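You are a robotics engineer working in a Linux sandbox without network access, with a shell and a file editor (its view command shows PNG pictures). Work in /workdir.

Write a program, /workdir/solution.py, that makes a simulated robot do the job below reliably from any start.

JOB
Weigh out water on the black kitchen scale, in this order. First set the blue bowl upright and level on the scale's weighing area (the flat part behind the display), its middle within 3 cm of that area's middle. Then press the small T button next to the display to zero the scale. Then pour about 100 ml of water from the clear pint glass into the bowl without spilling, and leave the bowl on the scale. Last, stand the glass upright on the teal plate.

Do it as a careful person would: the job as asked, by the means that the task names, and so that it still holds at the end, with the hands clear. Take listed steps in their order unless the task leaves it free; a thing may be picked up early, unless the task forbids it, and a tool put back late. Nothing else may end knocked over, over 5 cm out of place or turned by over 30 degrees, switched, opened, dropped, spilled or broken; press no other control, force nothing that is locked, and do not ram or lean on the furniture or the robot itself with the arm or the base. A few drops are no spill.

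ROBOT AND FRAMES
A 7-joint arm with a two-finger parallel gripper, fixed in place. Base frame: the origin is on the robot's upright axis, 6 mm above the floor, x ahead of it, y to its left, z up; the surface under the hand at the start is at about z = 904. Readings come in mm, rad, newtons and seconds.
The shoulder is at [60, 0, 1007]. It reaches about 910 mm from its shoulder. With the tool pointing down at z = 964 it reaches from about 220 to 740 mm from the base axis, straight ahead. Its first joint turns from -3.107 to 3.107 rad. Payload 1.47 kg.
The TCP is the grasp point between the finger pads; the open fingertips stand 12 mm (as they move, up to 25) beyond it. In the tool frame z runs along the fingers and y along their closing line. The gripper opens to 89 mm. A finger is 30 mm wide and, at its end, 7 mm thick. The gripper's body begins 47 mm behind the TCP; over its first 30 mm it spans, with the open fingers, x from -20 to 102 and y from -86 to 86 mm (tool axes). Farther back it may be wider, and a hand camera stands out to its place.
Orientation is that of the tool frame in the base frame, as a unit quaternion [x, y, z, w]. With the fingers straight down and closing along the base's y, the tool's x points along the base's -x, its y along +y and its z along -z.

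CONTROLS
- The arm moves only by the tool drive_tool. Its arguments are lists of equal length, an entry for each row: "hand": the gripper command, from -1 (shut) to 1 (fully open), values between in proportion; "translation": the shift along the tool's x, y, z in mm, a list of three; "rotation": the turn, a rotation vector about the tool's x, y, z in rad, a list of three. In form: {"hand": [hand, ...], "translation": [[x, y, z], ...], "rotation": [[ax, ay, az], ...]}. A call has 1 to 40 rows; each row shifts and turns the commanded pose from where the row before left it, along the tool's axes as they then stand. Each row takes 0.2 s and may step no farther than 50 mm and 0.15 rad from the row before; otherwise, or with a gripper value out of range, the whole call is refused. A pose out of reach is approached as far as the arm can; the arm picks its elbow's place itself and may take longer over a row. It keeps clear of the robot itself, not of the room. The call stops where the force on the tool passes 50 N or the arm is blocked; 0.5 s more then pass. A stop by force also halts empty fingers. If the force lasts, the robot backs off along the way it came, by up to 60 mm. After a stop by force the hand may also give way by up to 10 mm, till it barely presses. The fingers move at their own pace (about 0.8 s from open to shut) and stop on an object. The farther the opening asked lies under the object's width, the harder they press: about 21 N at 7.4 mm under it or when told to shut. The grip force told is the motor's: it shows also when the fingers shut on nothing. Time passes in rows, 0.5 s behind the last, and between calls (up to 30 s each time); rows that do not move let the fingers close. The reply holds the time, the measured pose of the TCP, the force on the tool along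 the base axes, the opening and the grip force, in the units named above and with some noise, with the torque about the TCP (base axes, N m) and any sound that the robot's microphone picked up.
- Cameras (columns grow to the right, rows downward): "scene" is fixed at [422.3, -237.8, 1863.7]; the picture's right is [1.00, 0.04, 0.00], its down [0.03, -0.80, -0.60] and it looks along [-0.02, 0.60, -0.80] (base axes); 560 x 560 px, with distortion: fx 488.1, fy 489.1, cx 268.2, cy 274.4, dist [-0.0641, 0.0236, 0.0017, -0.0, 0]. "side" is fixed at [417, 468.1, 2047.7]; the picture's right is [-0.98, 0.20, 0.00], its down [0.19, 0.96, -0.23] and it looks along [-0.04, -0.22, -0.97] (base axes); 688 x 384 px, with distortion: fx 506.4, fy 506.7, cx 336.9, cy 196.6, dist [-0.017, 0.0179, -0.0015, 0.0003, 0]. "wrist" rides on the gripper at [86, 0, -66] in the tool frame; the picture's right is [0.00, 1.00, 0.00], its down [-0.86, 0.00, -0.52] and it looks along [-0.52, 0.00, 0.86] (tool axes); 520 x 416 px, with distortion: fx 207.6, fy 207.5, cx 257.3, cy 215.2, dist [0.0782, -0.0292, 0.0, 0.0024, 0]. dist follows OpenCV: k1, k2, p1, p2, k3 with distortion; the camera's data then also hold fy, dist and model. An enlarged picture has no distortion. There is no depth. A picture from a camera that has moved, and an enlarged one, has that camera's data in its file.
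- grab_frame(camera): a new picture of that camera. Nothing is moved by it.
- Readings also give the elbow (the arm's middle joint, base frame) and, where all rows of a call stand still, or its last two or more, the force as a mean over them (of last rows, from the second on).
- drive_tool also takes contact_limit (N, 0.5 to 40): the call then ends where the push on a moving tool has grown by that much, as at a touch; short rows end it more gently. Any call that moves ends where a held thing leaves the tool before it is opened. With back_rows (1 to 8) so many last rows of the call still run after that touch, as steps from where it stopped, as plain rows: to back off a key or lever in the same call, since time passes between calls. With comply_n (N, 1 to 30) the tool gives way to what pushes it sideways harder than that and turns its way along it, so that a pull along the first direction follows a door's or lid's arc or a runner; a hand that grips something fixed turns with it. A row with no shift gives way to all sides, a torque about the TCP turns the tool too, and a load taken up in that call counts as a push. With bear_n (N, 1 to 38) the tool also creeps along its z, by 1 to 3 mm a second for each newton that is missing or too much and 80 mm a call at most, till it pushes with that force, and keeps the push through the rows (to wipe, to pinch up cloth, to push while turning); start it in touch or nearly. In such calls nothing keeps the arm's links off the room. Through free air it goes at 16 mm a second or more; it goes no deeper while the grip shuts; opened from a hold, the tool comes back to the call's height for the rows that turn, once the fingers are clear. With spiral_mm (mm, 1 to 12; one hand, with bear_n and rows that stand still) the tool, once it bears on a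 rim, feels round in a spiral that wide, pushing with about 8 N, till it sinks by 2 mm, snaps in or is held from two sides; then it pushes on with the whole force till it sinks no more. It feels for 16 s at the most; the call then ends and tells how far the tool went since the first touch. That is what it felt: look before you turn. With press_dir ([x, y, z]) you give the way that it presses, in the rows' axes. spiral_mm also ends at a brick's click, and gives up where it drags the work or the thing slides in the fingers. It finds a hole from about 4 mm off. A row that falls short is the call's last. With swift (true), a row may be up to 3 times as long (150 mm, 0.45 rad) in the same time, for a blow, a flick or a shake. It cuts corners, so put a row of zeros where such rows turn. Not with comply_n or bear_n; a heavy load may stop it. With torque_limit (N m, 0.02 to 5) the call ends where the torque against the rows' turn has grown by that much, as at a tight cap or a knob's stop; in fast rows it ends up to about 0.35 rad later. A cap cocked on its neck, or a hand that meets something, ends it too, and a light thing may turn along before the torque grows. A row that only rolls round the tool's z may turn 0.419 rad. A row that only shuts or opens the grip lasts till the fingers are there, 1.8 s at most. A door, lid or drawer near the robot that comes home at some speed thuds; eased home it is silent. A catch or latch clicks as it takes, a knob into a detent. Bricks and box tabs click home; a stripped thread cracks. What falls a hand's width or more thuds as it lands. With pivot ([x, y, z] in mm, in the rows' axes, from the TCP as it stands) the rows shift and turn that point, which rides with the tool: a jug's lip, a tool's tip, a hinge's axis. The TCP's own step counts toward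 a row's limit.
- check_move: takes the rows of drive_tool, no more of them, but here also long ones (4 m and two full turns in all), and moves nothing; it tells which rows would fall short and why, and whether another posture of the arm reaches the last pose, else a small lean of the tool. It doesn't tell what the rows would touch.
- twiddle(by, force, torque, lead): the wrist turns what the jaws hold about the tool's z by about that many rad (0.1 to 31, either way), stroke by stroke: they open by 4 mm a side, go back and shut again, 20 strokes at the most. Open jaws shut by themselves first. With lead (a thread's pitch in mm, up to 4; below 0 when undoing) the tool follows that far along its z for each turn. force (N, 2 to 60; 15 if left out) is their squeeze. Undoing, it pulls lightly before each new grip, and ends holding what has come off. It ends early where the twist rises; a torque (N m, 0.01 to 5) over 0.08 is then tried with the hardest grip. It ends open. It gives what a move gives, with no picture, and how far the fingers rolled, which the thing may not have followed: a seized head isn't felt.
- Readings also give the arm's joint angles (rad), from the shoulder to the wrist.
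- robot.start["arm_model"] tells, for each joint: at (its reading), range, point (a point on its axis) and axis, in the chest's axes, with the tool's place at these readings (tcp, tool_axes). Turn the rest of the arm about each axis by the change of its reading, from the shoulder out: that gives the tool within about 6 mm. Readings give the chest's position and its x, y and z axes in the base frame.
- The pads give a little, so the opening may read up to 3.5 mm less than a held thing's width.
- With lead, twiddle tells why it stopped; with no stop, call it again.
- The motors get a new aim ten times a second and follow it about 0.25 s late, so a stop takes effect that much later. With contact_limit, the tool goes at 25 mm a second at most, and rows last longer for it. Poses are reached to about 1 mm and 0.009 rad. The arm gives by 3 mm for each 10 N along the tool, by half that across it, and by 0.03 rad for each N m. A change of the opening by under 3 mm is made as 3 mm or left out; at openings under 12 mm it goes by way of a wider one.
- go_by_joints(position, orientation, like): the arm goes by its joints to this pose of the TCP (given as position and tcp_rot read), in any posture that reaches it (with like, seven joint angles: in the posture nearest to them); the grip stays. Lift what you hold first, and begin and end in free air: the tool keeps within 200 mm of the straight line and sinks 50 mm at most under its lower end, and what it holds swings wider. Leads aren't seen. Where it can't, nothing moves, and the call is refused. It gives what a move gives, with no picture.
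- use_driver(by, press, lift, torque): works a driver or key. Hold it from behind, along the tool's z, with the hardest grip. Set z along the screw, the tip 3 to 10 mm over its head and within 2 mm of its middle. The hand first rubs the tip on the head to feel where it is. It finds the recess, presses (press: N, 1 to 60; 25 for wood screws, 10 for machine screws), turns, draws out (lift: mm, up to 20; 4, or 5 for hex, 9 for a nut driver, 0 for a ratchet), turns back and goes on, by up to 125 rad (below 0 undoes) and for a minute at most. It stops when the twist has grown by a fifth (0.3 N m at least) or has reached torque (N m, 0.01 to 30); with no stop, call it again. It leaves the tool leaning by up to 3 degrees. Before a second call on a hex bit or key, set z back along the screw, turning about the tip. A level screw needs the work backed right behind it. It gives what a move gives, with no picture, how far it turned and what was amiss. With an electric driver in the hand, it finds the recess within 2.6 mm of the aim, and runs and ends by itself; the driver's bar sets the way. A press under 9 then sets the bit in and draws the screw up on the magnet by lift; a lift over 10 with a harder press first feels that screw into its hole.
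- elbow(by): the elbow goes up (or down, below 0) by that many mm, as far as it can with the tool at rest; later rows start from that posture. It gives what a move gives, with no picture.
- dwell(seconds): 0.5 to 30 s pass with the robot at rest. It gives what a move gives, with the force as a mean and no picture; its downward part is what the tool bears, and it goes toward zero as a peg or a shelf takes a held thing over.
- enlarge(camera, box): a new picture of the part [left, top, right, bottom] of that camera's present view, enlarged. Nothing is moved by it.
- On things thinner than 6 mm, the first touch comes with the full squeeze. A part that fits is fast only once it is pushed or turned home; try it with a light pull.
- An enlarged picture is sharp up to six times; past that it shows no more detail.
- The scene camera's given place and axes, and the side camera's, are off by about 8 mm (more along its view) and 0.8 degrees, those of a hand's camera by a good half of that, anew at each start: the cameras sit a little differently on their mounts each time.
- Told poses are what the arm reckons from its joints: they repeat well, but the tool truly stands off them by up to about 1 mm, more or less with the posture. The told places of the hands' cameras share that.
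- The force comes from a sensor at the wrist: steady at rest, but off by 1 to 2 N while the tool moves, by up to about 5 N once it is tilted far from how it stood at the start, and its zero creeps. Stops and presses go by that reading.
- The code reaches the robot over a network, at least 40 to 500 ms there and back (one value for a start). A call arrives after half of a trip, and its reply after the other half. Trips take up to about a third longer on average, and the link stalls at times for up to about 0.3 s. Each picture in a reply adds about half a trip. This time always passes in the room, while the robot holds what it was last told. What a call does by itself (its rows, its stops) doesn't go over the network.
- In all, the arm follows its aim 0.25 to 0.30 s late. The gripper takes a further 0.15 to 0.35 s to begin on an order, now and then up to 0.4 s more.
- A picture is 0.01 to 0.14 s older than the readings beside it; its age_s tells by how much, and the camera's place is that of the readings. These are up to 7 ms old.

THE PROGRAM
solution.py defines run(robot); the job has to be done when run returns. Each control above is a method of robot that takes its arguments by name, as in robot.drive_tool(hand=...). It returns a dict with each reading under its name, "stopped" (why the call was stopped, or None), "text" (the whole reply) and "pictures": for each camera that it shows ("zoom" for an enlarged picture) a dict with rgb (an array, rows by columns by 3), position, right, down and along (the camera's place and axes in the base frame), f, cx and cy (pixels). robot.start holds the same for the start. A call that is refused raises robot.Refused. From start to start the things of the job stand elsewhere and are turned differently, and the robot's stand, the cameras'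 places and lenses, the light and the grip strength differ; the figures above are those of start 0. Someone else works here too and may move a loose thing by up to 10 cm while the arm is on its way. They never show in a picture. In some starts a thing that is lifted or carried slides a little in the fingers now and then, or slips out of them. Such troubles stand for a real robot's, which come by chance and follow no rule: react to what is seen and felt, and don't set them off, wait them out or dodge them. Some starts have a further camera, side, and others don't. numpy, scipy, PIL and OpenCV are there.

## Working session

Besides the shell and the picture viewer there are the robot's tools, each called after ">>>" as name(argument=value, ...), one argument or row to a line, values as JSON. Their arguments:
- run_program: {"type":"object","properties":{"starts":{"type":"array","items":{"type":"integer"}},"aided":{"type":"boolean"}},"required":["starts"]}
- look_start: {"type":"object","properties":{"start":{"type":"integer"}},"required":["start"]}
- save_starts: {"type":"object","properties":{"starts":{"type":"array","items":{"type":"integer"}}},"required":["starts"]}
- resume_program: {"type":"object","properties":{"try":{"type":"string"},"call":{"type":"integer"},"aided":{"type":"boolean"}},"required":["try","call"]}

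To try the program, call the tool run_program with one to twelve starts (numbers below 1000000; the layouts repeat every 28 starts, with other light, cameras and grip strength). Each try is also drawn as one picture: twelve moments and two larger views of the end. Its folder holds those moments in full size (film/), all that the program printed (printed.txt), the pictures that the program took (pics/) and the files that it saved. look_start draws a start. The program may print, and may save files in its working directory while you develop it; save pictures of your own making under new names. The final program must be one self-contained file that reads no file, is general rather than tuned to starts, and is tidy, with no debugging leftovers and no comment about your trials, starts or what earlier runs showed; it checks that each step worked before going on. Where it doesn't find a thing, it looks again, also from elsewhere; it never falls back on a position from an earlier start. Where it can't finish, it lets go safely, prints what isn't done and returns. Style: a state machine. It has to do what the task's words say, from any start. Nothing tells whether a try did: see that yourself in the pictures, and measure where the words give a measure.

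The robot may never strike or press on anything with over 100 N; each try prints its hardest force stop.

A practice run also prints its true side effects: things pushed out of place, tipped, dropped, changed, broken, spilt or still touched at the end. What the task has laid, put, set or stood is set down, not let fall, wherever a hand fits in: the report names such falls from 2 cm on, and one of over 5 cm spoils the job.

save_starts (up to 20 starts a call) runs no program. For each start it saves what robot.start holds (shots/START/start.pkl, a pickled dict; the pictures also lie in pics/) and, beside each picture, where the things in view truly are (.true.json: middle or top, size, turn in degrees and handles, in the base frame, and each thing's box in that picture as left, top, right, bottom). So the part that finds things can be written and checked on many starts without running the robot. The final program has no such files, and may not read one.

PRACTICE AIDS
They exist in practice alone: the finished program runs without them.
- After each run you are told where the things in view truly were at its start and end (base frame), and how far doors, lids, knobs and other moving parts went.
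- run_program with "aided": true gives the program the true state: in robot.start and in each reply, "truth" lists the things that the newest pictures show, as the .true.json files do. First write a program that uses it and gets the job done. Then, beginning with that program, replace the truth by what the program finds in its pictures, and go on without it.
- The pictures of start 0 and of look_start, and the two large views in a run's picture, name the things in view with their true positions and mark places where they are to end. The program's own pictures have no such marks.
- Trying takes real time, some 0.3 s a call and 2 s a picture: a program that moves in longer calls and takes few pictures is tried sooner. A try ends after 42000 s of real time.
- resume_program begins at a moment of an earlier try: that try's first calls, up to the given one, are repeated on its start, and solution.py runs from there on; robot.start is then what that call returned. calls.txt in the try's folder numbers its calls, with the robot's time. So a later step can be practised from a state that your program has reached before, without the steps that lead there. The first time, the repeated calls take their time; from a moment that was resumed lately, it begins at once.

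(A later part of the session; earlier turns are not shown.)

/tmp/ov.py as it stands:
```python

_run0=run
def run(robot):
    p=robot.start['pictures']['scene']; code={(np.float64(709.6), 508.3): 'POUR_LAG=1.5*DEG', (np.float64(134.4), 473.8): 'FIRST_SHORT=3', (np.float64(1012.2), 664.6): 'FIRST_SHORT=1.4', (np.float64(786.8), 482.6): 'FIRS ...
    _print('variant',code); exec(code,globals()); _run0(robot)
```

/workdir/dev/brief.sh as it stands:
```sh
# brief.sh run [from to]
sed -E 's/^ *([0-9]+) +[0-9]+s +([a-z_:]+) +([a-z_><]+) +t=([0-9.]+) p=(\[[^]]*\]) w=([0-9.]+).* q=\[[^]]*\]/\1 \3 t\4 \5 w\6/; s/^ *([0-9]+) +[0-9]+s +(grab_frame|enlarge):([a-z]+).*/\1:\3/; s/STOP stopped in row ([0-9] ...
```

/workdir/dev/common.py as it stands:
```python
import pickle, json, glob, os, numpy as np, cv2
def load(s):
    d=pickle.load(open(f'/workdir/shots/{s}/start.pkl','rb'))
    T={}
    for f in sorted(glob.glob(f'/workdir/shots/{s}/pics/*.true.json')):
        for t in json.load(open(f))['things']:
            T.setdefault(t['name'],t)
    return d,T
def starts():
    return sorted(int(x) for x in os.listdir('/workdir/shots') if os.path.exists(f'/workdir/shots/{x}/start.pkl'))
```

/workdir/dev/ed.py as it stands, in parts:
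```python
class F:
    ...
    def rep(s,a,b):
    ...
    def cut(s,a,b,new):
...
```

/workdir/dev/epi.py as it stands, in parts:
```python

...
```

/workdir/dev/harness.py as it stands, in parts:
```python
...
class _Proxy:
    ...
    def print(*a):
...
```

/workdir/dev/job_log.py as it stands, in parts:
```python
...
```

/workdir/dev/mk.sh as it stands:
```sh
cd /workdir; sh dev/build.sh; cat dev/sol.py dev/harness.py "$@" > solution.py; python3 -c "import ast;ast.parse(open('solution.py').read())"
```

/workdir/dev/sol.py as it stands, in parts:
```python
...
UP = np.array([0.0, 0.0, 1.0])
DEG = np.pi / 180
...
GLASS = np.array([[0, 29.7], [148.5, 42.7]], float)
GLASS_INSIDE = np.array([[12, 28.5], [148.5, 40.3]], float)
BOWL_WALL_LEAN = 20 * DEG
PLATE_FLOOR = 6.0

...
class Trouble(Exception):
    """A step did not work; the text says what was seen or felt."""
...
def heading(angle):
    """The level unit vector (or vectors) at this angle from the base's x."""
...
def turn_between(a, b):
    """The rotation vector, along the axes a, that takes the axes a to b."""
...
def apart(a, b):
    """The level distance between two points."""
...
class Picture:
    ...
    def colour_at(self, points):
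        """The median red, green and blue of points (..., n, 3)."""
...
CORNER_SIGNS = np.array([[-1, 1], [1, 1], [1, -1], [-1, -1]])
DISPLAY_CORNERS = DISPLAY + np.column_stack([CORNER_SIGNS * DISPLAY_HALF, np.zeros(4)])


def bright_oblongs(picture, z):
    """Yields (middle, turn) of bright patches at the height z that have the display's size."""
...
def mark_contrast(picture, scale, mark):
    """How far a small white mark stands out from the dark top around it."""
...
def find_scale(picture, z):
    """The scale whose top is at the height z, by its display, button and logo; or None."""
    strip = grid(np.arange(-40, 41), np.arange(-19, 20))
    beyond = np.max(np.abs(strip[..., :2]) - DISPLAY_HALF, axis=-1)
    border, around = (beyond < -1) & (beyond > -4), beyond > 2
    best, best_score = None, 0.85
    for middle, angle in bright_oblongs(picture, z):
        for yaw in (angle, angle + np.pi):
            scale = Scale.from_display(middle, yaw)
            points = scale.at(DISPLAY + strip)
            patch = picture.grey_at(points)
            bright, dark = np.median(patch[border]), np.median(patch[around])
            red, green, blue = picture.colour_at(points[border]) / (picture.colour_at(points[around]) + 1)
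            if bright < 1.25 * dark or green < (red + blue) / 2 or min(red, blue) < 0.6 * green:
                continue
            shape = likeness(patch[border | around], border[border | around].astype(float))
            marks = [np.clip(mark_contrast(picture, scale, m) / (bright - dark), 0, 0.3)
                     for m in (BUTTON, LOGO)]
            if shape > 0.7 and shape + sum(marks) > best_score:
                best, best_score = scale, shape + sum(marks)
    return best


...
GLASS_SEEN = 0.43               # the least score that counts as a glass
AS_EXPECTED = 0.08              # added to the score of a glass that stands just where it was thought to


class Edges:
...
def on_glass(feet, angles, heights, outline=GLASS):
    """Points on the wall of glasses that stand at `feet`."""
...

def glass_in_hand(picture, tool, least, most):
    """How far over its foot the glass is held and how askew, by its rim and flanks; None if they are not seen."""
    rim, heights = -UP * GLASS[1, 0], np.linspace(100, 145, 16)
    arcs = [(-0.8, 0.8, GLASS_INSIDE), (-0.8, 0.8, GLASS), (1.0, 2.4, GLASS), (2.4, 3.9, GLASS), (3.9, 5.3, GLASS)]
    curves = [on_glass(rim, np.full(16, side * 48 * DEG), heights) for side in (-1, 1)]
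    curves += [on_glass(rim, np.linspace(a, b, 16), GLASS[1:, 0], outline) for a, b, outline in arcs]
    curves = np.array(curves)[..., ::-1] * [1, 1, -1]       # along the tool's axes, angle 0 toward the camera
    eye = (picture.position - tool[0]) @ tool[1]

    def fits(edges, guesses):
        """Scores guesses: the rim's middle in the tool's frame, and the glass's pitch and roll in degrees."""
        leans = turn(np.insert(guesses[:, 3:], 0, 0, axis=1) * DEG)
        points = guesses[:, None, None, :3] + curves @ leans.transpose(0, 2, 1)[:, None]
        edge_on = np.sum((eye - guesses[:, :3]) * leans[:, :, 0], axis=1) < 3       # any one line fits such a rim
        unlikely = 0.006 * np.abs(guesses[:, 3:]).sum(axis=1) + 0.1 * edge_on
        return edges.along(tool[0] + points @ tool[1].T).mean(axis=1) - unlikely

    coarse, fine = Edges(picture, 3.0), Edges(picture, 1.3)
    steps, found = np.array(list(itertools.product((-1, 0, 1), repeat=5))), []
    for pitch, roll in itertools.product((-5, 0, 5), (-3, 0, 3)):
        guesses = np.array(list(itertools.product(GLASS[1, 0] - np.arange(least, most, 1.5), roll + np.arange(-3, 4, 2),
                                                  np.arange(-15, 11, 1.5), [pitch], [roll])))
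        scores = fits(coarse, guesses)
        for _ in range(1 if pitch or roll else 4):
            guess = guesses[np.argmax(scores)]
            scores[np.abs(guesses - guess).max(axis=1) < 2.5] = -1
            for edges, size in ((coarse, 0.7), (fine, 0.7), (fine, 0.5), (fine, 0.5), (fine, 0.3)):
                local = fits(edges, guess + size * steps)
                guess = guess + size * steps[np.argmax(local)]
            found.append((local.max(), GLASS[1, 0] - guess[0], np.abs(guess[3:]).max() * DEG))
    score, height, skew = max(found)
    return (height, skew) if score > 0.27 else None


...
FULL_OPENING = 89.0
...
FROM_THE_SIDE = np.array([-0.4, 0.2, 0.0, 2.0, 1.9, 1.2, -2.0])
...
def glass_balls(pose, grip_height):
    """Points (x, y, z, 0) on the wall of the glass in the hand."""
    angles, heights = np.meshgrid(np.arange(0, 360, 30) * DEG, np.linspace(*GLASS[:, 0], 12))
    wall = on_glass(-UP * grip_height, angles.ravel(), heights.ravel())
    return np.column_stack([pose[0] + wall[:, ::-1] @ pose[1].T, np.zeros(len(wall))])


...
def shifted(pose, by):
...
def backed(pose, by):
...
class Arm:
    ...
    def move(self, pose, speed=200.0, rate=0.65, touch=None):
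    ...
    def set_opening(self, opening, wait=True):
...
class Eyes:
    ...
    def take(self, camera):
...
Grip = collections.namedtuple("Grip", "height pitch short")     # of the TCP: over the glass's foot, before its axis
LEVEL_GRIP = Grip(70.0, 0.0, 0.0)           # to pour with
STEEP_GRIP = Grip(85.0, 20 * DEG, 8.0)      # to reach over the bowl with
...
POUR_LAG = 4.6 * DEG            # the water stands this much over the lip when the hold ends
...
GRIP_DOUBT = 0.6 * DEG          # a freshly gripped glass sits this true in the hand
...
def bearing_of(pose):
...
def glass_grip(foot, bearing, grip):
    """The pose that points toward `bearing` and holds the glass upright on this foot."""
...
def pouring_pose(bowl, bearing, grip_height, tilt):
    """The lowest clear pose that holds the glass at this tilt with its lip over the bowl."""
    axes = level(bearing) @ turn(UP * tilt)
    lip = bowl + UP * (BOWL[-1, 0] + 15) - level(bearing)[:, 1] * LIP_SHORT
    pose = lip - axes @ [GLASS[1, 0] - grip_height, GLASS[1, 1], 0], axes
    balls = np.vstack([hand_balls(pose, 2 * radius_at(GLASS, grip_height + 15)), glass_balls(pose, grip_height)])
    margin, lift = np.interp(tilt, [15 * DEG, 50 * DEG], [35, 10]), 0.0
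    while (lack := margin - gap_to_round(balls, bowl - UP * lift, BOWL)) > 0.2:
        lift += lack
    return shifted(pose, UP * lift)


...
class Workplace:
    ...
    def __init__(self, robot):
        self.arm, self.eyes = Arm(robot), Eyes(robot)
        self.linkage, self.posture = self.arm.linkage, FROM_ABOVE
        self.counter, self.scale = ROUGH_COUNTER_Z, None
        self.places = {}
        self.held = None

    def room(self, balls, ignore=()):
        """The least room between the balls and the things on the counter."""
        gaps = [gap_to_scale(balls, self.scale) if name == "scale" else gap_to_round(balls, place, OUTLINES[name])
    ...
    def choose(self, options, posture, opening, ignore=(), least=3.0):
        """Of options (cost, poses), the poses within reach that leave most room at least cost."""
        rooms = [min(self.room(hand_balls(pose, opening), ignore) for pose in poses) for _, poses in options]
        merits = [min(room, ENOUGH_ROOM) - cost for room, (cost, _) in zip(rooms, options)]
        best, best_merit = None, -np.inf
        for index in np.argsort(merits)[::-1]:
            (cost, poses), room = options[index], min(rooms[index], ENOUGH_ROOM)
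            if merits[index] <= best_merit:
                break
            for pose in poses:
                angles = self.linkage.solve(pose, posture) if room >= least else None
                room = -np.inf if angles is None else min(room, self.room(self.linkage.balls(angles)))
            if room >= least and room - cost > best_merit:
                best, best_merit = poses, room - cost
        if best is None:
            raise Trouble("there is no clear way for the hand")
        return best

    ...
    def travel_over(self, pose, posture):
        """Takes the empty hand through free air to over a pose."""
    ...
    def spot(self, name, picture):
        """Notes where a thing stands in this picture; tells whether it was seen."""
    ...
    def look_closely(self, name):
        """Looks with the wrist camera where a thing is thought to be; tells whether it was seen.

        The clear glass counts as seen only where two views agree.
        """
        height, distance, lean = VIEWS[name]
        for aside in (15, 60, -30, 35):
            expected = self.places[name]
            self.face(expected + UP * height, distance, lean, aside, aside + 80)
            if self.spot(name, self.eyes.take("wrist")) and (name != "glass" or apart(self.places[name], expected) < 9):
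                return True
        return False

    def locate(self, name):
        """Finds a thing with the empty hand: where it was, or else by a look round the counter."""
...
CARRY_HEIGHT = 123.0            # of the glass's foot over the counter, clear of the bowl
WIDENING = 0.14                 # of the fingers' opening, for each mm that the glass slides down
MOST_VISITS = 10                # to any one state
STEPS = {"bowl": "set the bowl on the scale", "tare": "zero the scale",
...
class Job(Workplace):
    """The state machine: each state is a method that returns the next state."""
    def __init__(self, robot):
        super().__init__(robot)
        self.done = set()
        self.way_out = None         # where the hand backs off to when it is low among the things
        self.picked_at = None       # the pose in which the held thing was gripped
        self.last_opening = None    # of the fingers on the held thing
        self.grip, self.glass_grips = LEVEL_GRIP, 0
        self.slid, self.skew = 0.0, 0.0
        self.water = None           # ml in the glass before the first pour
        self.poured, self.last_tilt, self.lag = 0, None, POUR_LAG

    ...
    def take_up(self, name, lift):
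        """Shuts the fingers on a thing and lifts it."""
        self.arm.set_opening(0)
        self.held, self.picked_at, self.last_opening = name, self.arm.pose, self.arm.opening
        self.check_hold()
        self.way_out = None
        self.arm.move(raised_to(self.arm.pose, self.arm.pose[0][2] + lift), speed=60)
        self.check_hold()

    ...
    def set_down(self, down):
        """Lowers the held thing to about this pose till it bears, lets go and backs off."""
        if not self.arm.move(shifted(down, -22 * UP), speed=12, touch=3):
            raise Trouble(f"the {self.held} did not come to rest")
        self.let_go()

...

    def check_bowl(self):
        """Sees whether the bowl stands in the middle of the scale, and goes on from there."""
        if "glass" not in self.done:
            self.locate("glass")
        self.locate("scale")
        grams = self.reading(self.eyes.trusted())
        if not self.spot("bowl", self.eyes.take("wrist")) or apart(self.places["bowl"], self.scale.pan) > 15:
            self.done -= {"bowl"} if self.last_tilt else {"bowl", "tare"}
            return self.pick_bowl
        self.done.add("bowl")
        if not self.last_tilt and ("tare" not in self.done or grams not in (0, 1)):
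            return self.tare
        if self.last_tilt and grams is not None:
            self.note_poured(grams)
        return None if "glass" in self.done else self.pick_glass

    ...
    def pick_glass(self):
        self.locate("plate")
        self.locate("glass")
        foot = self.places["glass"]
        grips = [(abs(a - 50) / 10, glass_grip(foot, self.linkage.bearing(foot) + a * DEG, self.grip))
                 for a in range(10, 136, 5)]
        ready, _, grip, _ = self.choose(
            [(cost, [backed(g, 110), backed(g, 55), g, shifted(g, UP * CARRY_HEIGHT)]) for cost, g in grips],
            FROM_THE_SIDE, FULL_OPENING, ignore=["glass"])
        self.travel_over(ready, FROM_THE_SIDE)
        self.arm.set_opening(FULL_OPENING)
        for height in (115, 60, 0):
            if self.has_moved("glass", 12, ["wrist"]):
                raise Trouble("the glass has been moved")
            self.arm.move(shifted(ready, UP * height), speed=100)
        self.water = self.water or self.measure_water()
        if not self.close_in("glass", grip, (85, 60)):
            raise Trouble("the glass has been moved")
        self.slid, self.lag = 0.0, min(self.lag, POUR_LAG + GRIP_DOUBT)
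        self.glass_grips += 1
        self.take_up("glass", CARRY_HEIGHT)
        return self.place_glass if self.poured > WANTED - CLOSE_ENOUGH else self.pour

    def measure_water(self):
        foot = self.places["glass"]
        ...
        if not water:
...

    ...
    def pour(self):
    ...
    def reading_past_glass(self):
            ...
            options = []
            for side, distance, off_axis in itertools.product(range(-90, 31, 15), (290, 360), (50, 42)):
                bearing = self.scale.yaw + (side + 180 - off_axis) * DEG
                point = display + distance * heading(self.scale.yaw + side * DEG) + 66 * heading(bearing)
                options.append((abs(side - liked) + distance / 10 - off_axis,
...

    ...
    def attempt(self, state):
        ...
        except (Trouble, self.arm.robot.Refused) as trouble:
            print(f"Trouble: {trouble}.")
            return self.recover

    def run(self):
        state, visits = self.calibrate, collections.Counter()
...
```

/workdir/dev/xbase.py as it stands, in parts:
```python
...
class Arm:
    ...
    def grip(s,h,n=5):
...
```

```bash
cd /workdir/dev; sed -n '/def measure_slide/,/def set_down/p' ../src/h_job.py; cat mock.py t_start.py; sh brief.sh 023_start116 28 40; grep REFUSED ../runs/023_start116/log.txt; tail -4 ../runs/023_start116/log.txt | cut -c1-200; grep -l REFUSED ../runs/0{13,14,16,19,21}*/log.txt
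```

```text
    def measure_slide(self):
        """Finds how far the glass has slid down in the fingers, by feel and by sight, and how askew it hangs."""
        self.check_hold()
        farther = max(0.0, self.arm.opening - self.last_opening) / WIDENING
        felt, seen = self.grip.height + self.slid + farther, None
        if self.grip is LEVEL_GRIP:
            seen = glass_in_hand(self.eyes.take("wrist"), self.arm.pose, felt - 4 - 0.3 * farther, felt + 28)
        height, self.skew = seen or (felt, np.inf)
        self.slid, self.last_opening = height - self.grip.height, self.arm.opening

    def set_down(self, down):
from common import *
import sol,sys,time
from sol import *
class R:
    Refused=ZeroDivisionError
    def black_out(s,p): pass
class MArm(Arm):
    def follow(s,poses,touch=None):
        J=s.job; rows=s.rows(poses)
        if np.linalg.norm(rows['translation'],axis=1).max()>50 or np.linalg.norm(rows['rotation'],axis=1).max()>0.15: J.notes.append('ROWLIMIT@'+J.cur())
        for p in poses[::-1][::2]:
            q=s.linkage.solve(p,J.posture)
            if q is None: J.notes.append('noIK@'+J.cur()); break
            st=J.cur(); ig={'pick_bowl':['bowl'],'place_bowl':['bowl'],'tare':['scale'],'pick_glass':['glass'],'place_glass':['glass','plate']}.get(st,[])
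            b=np.vstack([hand_balls(p,s.opening),s.linkage.balls(q)]+([glass_balls(p,(J.grip.height+J.slid))] if J.held=="glass" and J.grip is LEVEL_GRIP else []))
            r=J.room(b,ig)
            if r<J.least[0]: J.least=(round(float(r)),st)
        s.pose=poses[-1]
        if touch and sys._getframe(2).f_code.co_name=='set_down':
            s.pose=shifted(s.pose,UP*10); J.T[J.held]=J.scale.pan.copy() if J.held=='bowl' else s.pose[0]-UP*(J.grip.height+J.slid); return True
        if touch and touch>5: J.g=0; return True
        return False
    def swing(s,pose,angles): s.pose=pose
    def set_opening(s,o,wait=True): s.opening=o or {'pick_bowl':7,'pick_glass':73}.get(s.job.cur(),0)
class M(Job):
    def cur(s):
        f=sys._getframe()
        while f.f_back.f_code.co_name!='attempt': f=f.f_back
        return f.f_code.co_name
    def calibrate(s):
        s.look_closely('scale')
        for aside, lean, camera_side in ((0, 25, 0), (-90, 25, 50), (0, 10, 100), (90, 25, 150)): s.face(s.places["scale"], 250, lean, aside, camera_side)
        return s.pick_bowl
    def spot(s,name,p):
        if name!='scale': s.places[name]=s.T[name]
        return True
    def reading(s,c): return 100 if s.last_tilt else s.g
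    def measure_water(s): return 215.
    def measure_slide(s): s.slid=s.gh-70; return True
    def recover(s): return None
def trial(st,rng=None):
    d,T=load(st); r=R(); r.start=d; J=M(r); J.arm=MArm(r); J.arm.job=J; J.notes=[]; J.least=(99,''); J.g=352; J.gh=70
    J.eyes.take=lambda c:R(); J.eyes.mounts={'wrist':0}
    t=T['kitchen scale pan']; J.note_scale(Scale(t['top'],t['yaw']*DEG)); J.counter=t['top'][2]-18
    J.T={n:np.array([*T[k]['centre'][:2],J.counter]) for n,k in {'bowl':'prep bowl','glass':'pint glass','plate':'side plate'}.items()}
    what=''
    if rng is not None:
        J.gh=rng.choice([70,92]); what=rng.choice(['bowl','glass','glass','plate']); rad={'bowl':80,'glass':43,'plate':95}
        while True:
            p=J.T[what]+heading(rng.uniform(0,6.3))*rng.uniform(60,100)
            if all(apart(p,J.T[n])>rad[n]+rad[what]+10 for n in rad if n!=what) and gap_to_scale(np.array([[*p,rad[what]]]),J.scale)>10 and apart(p,J.linkage.shoulder)>280: break
        J.T[what]=p; what+=' %s r%d'%(((p-J.scale.pan)@J.scale.axes)[:2].round(),apart(p,J.linkage.shoulder))
    J.places.update(J.T)
    def pr(x):
        if x.startswith('Trouble'):
            import traceback; J.notes.append(x+'>'.join(f.name for f in traceback.extract_tb(sys.exc_info()[2])[1:]))
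    sol.print=pr
    t=time.time(); J.run()
    if J.notes or J.least[0]<9 or J.grip is STEEP_GRIP: print(st,what,J.grip.height,J.least,sorted(set(J.notes)),'%.1fs'%(time.time()-t),flush=True)
if __name__=='__main__':
    n=int(sys.argv[1])
    for k in range(max(n,1)):
        for st in starts()[:27 if n else 99]: trial(st,np.random.default_rng(st+100*k) if n else None)
from common import *
from sol import *
import time,sys
from multiprocessing import Pool
def one(s):
    d,T=load(s); out='%3d'%s
    for cam in ('scene','side','wrist'):
        if cam not in d['pictures']: continue
        P=Picture(d['pictures'][cam]); t=time.time()
        sc=find_scale(P,926)
        if sc: P=Picture(d['pictures'][cam],None,colour_cast(P,sc))
        out+=' | '+('S %3.0f %4.0f'%(apart(sc.pan,np.array(T['kitchen scale pan']['top'])),(sc.yaw/DEG-T['kitchen scale pan']['yaw']+180)%360-180) if sc else 'S   -    -')
        for f,n in ((find_bowl,'prep bowl'),(find_plate,'side plate')):
            p=f(P,908.)
            out+=' %s %3.0f'%(n[5].upper(),apart(p,np.array(T[n]['centre']))) if p is not None else ' %s   -'%n[5].upper()
    return out+' z %s'%T['prep bowl']['foot_top_z'][0]
with Pool(2) as p: print('\n'.join(p.map(one,[s for s in starts() if s>=int(sys.argv[1])])))

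 28 424s drive_tool: t=95.1 p=[467, -260, 992] w=73.4/27.8 F=[0.3, -1.0, -5.3] q=[-0.9, 0.2, -0.2, 2.3, 1.6, 1.6, -2.5] TOUCH [glass [469, -259, 981] tilt 0]
29 let_go t96.9 [466, -260, 992] w88.7
30 let_go>back_off t99.5 [371, -314, 992] w88.7
31 travel_over>rise t101.7 [371, -313, 1158] w88.7 REFUSED go_by_joints it found no way there; nothing moved
32 travel_over t111.0 [335, -246, 1176] w88.7
33 travel_over t113.9 [334, -244, 1175] w88.7
REFUSED go_by_joints it found no way there; nothing moved
 31  436s drive_tool:  travel_over>rise               t=101.7 p=[371, -313, 1158] w=88.7/0.1 F=[-0.2, -0.9, -1.2] q=[-1.1, -0.0, -0.3, 2.1, 1.4, 1.9, -2.1]
REFUSED go_by_joints it found no way there; nothing moved
 32  452s drive_tool:  travel_over                    t=111.0 p=[335, -246, 1176] w=88.7/0.1 F=[-0.1, -1.1, -1.0] q=[-1.0, -0.7, -0.3, 2.6, 1.5, 1.3, -2.0]
 33  456s drive_tool:  travel_over                    t=113.9 p=[334, -244, 1175] w=88.7/0.1 F=[0.0, -1.1, -1.0] q=[-1.0, -0.7, -0.3, 2.6, 1.5, 1.3, -2.0]
../runs/014_start30/log.txt
../runs/019_start114/log.txt
```

```bash
cd /workdir/dev; python3 t_start.py 0 > /tmp/before.txt; python3 - <<'E'
from ed import F
a=F('a_head.py')
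a.rep('''BOWL_WALL_LEAN = 20 * DEG
''','''GLASS_FACET = 36 * DEG          # to the touch the glass has flat sides, each this far round
GRIP_DEPTH = 5.0                # in the level hand the glass's axis lies this far behind the TCP
BOWL_WALL_LEAN = 20 * DEG
''')
b=F('b_scale.py')
b.rep('''            red, green, blue = picture.colour_at(points[border]) / (picture.colour_at(points[around]) + 1)
            if bright < 1.25 * dark or green < (red + blue) / 2 or min(red, blue) < 0.6 * green:
                continue
''','''            colour = picture.colour_at(points[border])
            red, green, blue = colour / (picture.colour_at(points[around]) + 1)
            if bright < 1.45 * dark or green < (red + blue) / 2 or np.any(colour > colour[1] * MOST_TINT):
                continue
''')
b.rep('''            marks = [np.clip(mark_contrast(picture, scale, m) / (bright - dark), 0, 0.3)
''','''            marks = [np.clip(mark_contrast(picture, scale, m) / max(bright - dark, 60), 0, 0.3)
''')
b.rep('''np.zeros(4)])

''','''np.zeros(4)])
MOST_TINT = np.array([1.12, 1.0, 1.4])      # of the display's red, green and blue against its green

''')
d=F('d_glass.py')
d.rep('''def glass_in_hand(picture, tool, least, most):
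    """How far over its foot the glass is held and how askew, by its rim and flanks; None if they are not seen."""
''','''def heights_held_at(opening):
    """How far over the glass's foot the TCP is at this opening: with the pads on its edges, and on its flats."""
    radii = opening / 2 / np.array([1, np.cos(GLASS_FACET / 2)])
    return np.interp(radii, GLASS[:, 1], GLASS[:, 0]) - PAD_REACH


def glass_in_hand(picture, tool, least, most):
    """How far over its foot the glass is held and how askew, by its rim and flanks; None if they are not seen.

    A pitch about the fingers' closing line counts half, since it hardly changes a pour.
    """
''')
d.rep('''AS_EXPECTED = 0.08              # added to the score of a glass that stands just where it was thought to
''','''AS_EXPECTED = 0.08              # added to the score of a glass that stands just where it was thought to
PAD_REACH = 16.5                # the pads touch the tapering glass this far over the TCP
''')
d.rep('''    for pitch, roll in itertools.product((-5, 0, 5), (-3, 0, 3)):
        guesses = np.array(list(itertools.product(GLASS[1, 0] - np.arange(least, most, 1.5), roll + np.arange(-3, 4, 2),
                                                  np.arange(-15, 11, 1.5), [pitch], [roll])))
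''','''    for pitch, roll in itertools.product((-4, 0, 4, 8), (-3, 0, 3)):
        guesses = np.array(list(itertools.product(GLASS[1, 0] - np.arange(least, most, 1.5), roll + np.arange(-3, 4, 2),
                                                  np.arange(-9, 8, 1.5) - GRIP_DEPTH - pitch, [pitch], [roll])))
''')
d.rep("np.abs(guess[3:]).max() * DEG","np.abs(guess[3:] / [2, 1]).max() * DEG")
f=F('f_arm.py')
f.rep('''    wall = on_glass(-UP * grip_height, angles.ravel(), heights.ravel())
''','''    wall = on_glass(np.array([-GRIP_DEPTH, 0, -grip_height]), angles.ravel(), heights.ravel())
''')
h=F('h_job.py')
h.rep('''LEVEL_GRIP = Grip(70.0, 0.0, 0.0)           # to pour with''','''LEVEL_GRIP = Grip(70.0, 0.0, -GRIP_DEPTH)   # to pour with''')
h.rep("GLASS[1, 1], 0], axes","GLASS[1, 1], -GRIP_DEPTH], axes")
h.rep('''        self.held = None

    def room''','''        self.held = None
        self.whim, self.dice = 0.0, np.random.default_rng(0)    # to choose otherwise where a trouble recurs

    def room''')
h.rep('''        rooms = [min(self.room(hand_balls''','''        options = [(cost + self.whim * self.dice.random(), poses) for cost, poses in options]
        rooms = [min(self.room(hand_balls''')
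h.rep('''        """Looks with the wrist camera where a thing is thought to be; tells whether it was seen.

        The clear glass counts as seen only where two views agree.
        """
''','''        """Looks with the wrist camera where a thing was last seen; tells whether two views agree on its place."""
''')
h.rep('''and (name != "glass" or apart(self.places[name], expected) < 9):''','''and apart(self.places[name], expected) < 9:''')
h.rep('''WIDENING = 0.14                 # of the fingers' opening, for each mm that the glass slides down
''','')
h.rep('''        self.last_opening = None    # of the fingers on the held thing
''','')
h.rep('''        self.done = set()
''','''        self.done, self.troubles = set(), collections.Counter()
''')
h.rep('''self.held, self.picked_at, self.last_opening = name, self.arm.pose, self.arm.opening''','''self.held, self.picked_at, self.slid = name, self.arm.pose, 0.0''')
h.cut('        farther = max(0.0, self.arm.opening','    def set_down','''        on_edges, on_flats = np.maximum(heights_held_at(self.arm.opening), self.grip.height)
        seen = None
        if self.grip is LEVEL_GRIP:
            seen = glass_in_hand(self.eyes.take("wrist"), self.arm.pose, on_edges - 5, on_flats + 6)
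        height, self.skew = seen or (on_edges, np.inf)
        self.slid = height - self.grip.height

''')
h.rep("shifted(down, -22 * UP)","shifted(down, -UP * (15 + self.slid))")
h.rep('''        if not self.spot("bowl", self.eyes.take("wrist")) or apart(self.places["bowl"], self.scale.pan) > 15:
''','''        if not self.spot("bowl", self.eyes.take("wrist")) or not self.bowl_is_centred():
            self.locate("bowl")
        if not self.bowl_is_centred():
''')
h.rep('''    def check_bowl(self):''','''    def bowl_is_centred(self):
        return apart(self.places["bowl"], self.scale.pan) < (25 if self.last_tilt else 15)

    def check_bowl(self):''')
h.cut('''        foot = self.places["glass"]
        grips = [(abs(a - 50)''','''        self.travel_over(ready, FROM_THE_SIDE)''','''        foot, options = self.places["glass"], []
        for a, play in itertools.product(range(10, 136, 5), (GLASS_FACET / 2, 0)):
            grips = [glass_grip(foot, self.linkage.bearing(foot) + a * DEG + p, self.grip) for p in (0, -play, play)]
            poses = [pose for g in grips for pose in (backed(g, 110), backed(g, 55), g, shifted(g, UP * CARRY_HEIGHT))]
            options.append((abs(a - 55) / 10 + (0 if play else 12), poses))
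        ready, _, grip, *_, turned = self.choose(options, FROM_THE_SIDE, FULL_OPENING, ignore=["glass"])
''')
h.rep('''        self.slid, self.lag = 0.0, min(self.lag, POUR_LAG + GRIP_DOUBT)
''','''        self.turn_to_edges(np.linalg.norm(turn_between(grip[1], turned[1])))
        self.lag = min(self.lag, POUR_LAG + GRIP_DOUBT)
''')
h.rep('''    def measure_water(self):''','''    def turn_to_edges(self, play):
        """Feels round the standing glass and turns the hand to where it is widest: held there, it hangs straight."""
        foot, bearing = self.places["glass"], bearing_of(self.arm.pose)
        shares, widths = np.array([0, 2, -2]) / 3, []
        for share in shares:
            self.go_round(foot, bearing + share * play)
            self.arm.set_opening(0)
            widths.append(self.arm.opening)
            self.arm.set_opening(FULL_OPENING)
        self.go_round(foot, bearing + np.angle(np.exp(1j * np.pi * shares) @ widths) / np.pi * play)

    def go_round(self, foot, bearing):
        touched = self.arm.move(glass_grip(foot, bearing, self.grip), rate=0.35, touch=3)
        self.way_out = backed(self.arm.pose, 110)
        if touched:
            raise Trouble("the hand met something beside the glass")

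    def measure_water(self):''')
h.rep("(290, 360), (50, 42))","(290, 360), (53, 46))")
h.rep("+ 66 * heading(bearing)","+ 61 * heading(bearing)")
h.rep('''            print(f"Trouble: {trouble}.")
''','''            print(f"Trouble: {trouble}.")
            self.whim = min(2.0 * self.troubles[str(trouble)], 6.0)
            self.troubles[str(trouble)] += 1
''')
E
cd /workdir; sh dev/build.sh; cd dev; awk 'length>120' sol.py; python3 t_start.py 0 > /tmp/after.txt; diff /tmp/before.txt /tmp/after.txt; python3 - <<'E'
import numpy as np
for d in range(0,19,2):
    sh=np.array([0,2,-2])/3; w=74.6*np.cos(np.radians((sh*18-d+18)%36-18)); print(d,round(np.angle(np.exp(1j*np.pi*sh)@w)/np.pi*18,1),end='; ')
E
```

```text
0 0.0; 2 3.0; 4 4.9; 6 6.0; 8 7.1; 10 9.0; 12 12.0; 14 15.0; 16 16.9; 18 18.0; 
```

```bash
cd /workdir/dev; python3 - <<'E'
s=open('mock.py').read()
s=s.replace("    def recover(s): return None","""    def turn_to_edges(s,play):
        a=((bearing_of(s.arm.pose)-s.linkage.bearing(s.places['glass']))/DEG+180)%360-180
        if play<0.1 or abs(a-55)>16: s.notes.append('play%.0f a%.0f'%(play/DEG,a))
        Job.turn_to_edges(s,play)
    def recover(s): return None""").replace("'pick_glass':73}","'pick_glass':np.random.uniform(71,75)}").replace("J.least[0]<9 or","(J.least[0]<9 and J.least[1]!='place_bowl') or").replace("if r<J.least[0]:","if r<J.least[0] and st!='place_bowl':")
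open('mock.py','w').write(s)
E
timeout 280 python3 mock.py 0 | head -40; timeout 280 python3 mock.py 3 | cut -c1-170
```

```text
14  85.0 (10, 'pour') [] 1.2s
15  70.0 (10, 'pour') ['play18 a75'] 0.9s
19  70.0 (10, 'pour') ['play18 a85'] 0.9s
25  70.0 (10, 'pour') ['play18 a85'] 0.9s
47  70.0 (10, 'pour') ['play18 a85'] 0.9s
53  70.0 (10, 'pour') ['play18 a85'] 1.1s
124  70.0 (10, 'pour') ['play18 a80'] 1.0s
0 glass [220. -48.] r467 70.0 (26, 'tare') ['Trouble: the glass has shifted in the fingers.pour>check_ready_to_pour'] 0.7s
2 glass [242.  42.] r596 70.0 (23, 'tare') ['Trouble: the glass has shifted in the fingers.pour>check_ready_to_pour'] 0.7s
3 bowl [-280.   17.] r754 70.0 (26, 'tare') ['Trouble: the glass has shifted in the fingers.pour>check_ready_to_pour'] 0.7s
4 plate [326. 234.] r734 70.0 (26, 'tare') ['Trouble: the glass has shifted in the fingers.pour>check_ready_to_pour'] 0.7s
5 plate [338. 356.] r934 70.0 (26, 'tare') ['Trouble: the glass has shifted in the fingers.pour>check_ready_to_pour'] 0.8s
6 glass [  98. -186.] r409 70.0 (2, 'tare') [] 0.8s
7 glass [290. -22.] r463 70.0 (26, 'tare') ['Trouble: the glass has shifted in the fingers.pour>check_ready_to_pour'] 0.7s
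8 glass [383. -36.] r572 70.0 (25, 'tare') ['Trouble: the glass has shifted in the fingers.pour>check_ready_to_pour'] 0.7s
10 plate [ 35. 328.] r827 70.0 (26, 'tare') ['Trouble: the glass has shifted in the fingers.pour>check_ready_to_pour'] 0.7s
13 plate [160. 431.] r932 70.0 (16, 'tare') ['Trouble: the glass has shifted in the fingers.pour>check_ready_to_pour'] 0.8s
14 plate [-113.  280.] r844 85.0 (10, 'pour') [] 1.2s
15 glass [300.  16.] r429 70.0 (26, 'tare') ['Trouble: the glass has shifted in the fingers.pour>check_ready_to_pour'] 0.7s
16 glass [ 326. -128.] r460 70.0 (26, 'tare') ['Trouble: the glass has shifted in the fingers.pour>check_ready_to_pour'] 0.7s
17 plate [232. 239.] r731 70.0 (25, 'tare') ['Trouble: the glass has shifted in the fingers.pour>check_ready_to_pour'] 0.7s
18 glass [374. -44.] r479 70.0 (26, 'tare') ['Trouble: the glass has shifted in the fingers.pour>check_ready_to_pour'] 0.7s
19 glass [ 277. -204.] r365 70.0 (25, 'tare') ['Trouble: the glass has shifted in the fingers.pour>check_ready_to_pour', 'play18 a75'] 0.7s
20 glass [ 306. -104.] r473 70.0 (26, 'tare') ['Trouble: the glass has shifted in the fingers.pour>check_ready_to_pour'] 0.7s
22 glass [344. -69.] r516 70.0 (25, 'tare') ['Trouble: the glass has shifted in the fingers.pour>check_ready_to_pour'] 0.7s
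25 bowl [-215.   30.] r563 70.0 (16, 'tare') ['Trouble: the glass has shifted in the fingers.pour>check_ready_to_pour', 'play18 a85'] 0.8s
26 glass [ 172. -157.] r405 70.0 (8, 'tare') ['Trouble: the glass has shifted in the fingers.pour>check_ready_to_pour'] 0.7s
0 plate [345. 103.] r648 70.0 (22, 'tare') ['Trouble: the glass has shifted in the fingers.pour>check_ready_to_pour'] 0.7s
3 glass [168.  71.] r581 70.0 (26, 'tare') ['Trouble: the glass has shifted in the fingers.pour>check_ready_to_pour'] 0.7s
4 plate [323. 328.] r828 70.0 (26, 'tare') ['Trouble: the glass has shifted in the fingers.pour>check_ready_to_pour'] 0.7s
6 plate [245. 304.] r903 70.0 (24, 'tare') ['Trouble: the glass has shifted in the fingers.pour>check_ready_to_pour'] 0.7s
9 glass [531.  12.] r733 70.0 (25, 'tare') ['Trouble: the glass has shifted in the fingers.pour>check_ready_to_pour'] 0.7s
10 plate [ 29. 197.] r700 70.0 (26, 'tare') ['Trouble: the glass has shifted in the fingers.pour>check_ready_to_pour'] 0.7s
14 glass [265. -18.] r657 85.0 (10, 'pour') [] 1.2s
15 glass [347. -69.] r343 70.0 (26, 'tare') ['Trouble: the glass has shifted in the fingers.pour>check_ready_to_pour'] 0.7s
19 plate [490. 106.] r740 70.0 (10, 'pour') ['play18 a85'] 0.9s
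22 plate [-16. 323.] r835 70.0 (25, 'tare') ['Trouble: the glass has shifted in the fingers.pour>check_ready_to_pour'] 0.7s
24 plate [444. 201.] r842 70.0 (26, 'tare') ['Trouble: the glass has shifted in the fingers.pour>check_ready_to_pour'] 0.7s
25 plate [305. -35.] r513 70.0 (10, 'pour') ['play18 a85'] 0.9s
27 bowl [-284. -104.] r557 70.0 (25, 'tare') ['Trouble: the glass has shifted in the fingers.pour>check_ready_to_pour'] 0.7s
0 glass [ 177. -179.] r330 70.0 (11, 'pour') ['play18 a75'] 0.9s
2 glass [151. -45.] r480 70.0 (8, 'tare') [] 0.9s
4 glass [349.  52.] r552 70.0 (26, 'tare') ['Trouble: the glass has shifted in the fingers.pour>check_ready_to_pour'] 0.7s
5 plate [232. 226.] r803 70.0 (26, 'tare') ['Trouble: the glass has shifted in the fingers.pour>check_ready_to_pour'] 0.7s
6 plate [203. 162.] r758 70.0 (24, 'tare') ['Trouble: the glass has shifted in the fingers.pour>check_ready_to_pour'] 0.7s
8 plate [269. 153.] r697 70.0 (25, 'tare') ['Trouble: the glass has shifted in the fingers.pour>check_ready_to_pour'] 0.7s
9 glass [425. -61.] r612 70.0 (25, 'tare') ['Trouble: the glass has shifted in the fingers.pour>check_ready_to_pour'] 0.6s
14 bowl [-252.  -97.] r491 85.0 (10, 'pour') [] 1.1s
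15 plate [212. 383.] r805 70.0 (26, 'tare') ['Trouble: the glass has shifted in the fingers.pour>check_ready_to_pour', 'play18 a75'] 0.7s
16 plate [299. 185.] r758 70.0 (26, 'tare') ['Trouble: the glass has shifted in the fingers.pour>check_ready_to_pour'] 0.6s
17 plate [320.  95.] r617 70.0 (25, 'tare') ['Trouble: the glass has shifted in the fingers.pour>check_ready_to_pour'] 0.7s
18 plate [-26. 291.] r833 70.0 (26, 'tare') ['Trouble: the glass has shifted in the fingers.pour>check_ready_to_pour'] 0.7s
19 glass [ 131. -174.] r349 70.0 (8, 'tare') [] 0.9s
20 plate [203. 314.] r883 70.0 (26, 'tare') ['Trouble: the glass has shifted in the fingers.pour>check_ready_to_pour'] 0.7s
24 glass [284. -84.] r520 70.0 (26, 'tare') ['Trouble: the glass has shifted in the fingers.pour>check_ready_to_pour'] 0.7s
25 glass [  62. -182.] r292 70.0 (-1, 'tare') ['Trouble: the glass has shifted in the fingers.pour>check_ready_to_pour', 'play18 a90'] 0.8s
26 glass [302. -64.] r547 70.0 (25, 'tare') ['Trouble: the glass has shifted in the fingers.pour>check_ready_to_pour'] 0.7s
```

```bash
cd /workdir/dev; sed -i 's/J.g=352; J.gh=70/J.g=352; J.gh=70; J.glass_grips=5/' mock.py; timeout 280 python3 mock.py 3 | grep -v "\[\] \|\['play18 a[0-9]*'\]" | cut -c1-170; cat vary.py; cd /workdir; python3 dev/vary.py "119:NO_SIDE=1" "29:NO_SIDE=1" > /tmp/ov.py; sh dev/mk.sh dev/job_log.py dev/epi.py /tmp/ov.py
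```

```text
5 plate [338. 356.] r934 85.0 (12, 'pour') ['Trouble: there is no clear way for the hand.pick_glass>locate>look_closely>face>choose'] 3.8s
13 plate [160. 431.] r932 85.0 (12, 'pour') ['Trouble: there is no clear way for the hand.pick_glass>locate>look_closely>face>choose', 'noIK@place_glass'] 3.5s
25 bowl [-215.   30.] r563 70.0 (13, 'pour') ['noIK@pour', 'play18 a85'] 0.9s
"""vary.py start:NAME=expr,NAME=expr ... > override file"""
import sys,pickle
tab={}
for a in sys.argv[1:]:
    s,v=a.split(':',1); d=pickle.load(open(f'/workdir/shots/{s}/start.pkl','rb'))
    tab[round(d['pictures']['scene']['position'][0],1),round(d['pictures']['scene']['f'],1)]=v.replace(',',';').replace('~',',')
print('''
_run0=run
def run(robot):
    p=robot.start['pictures']['scene']; code=%r.get((round(p['position'][0],1),round(p['f'],1)),'NOT_FOUND=1')
    _print('variant',code); exec(code,globals()); _run0(robot)
'''%tab)
```

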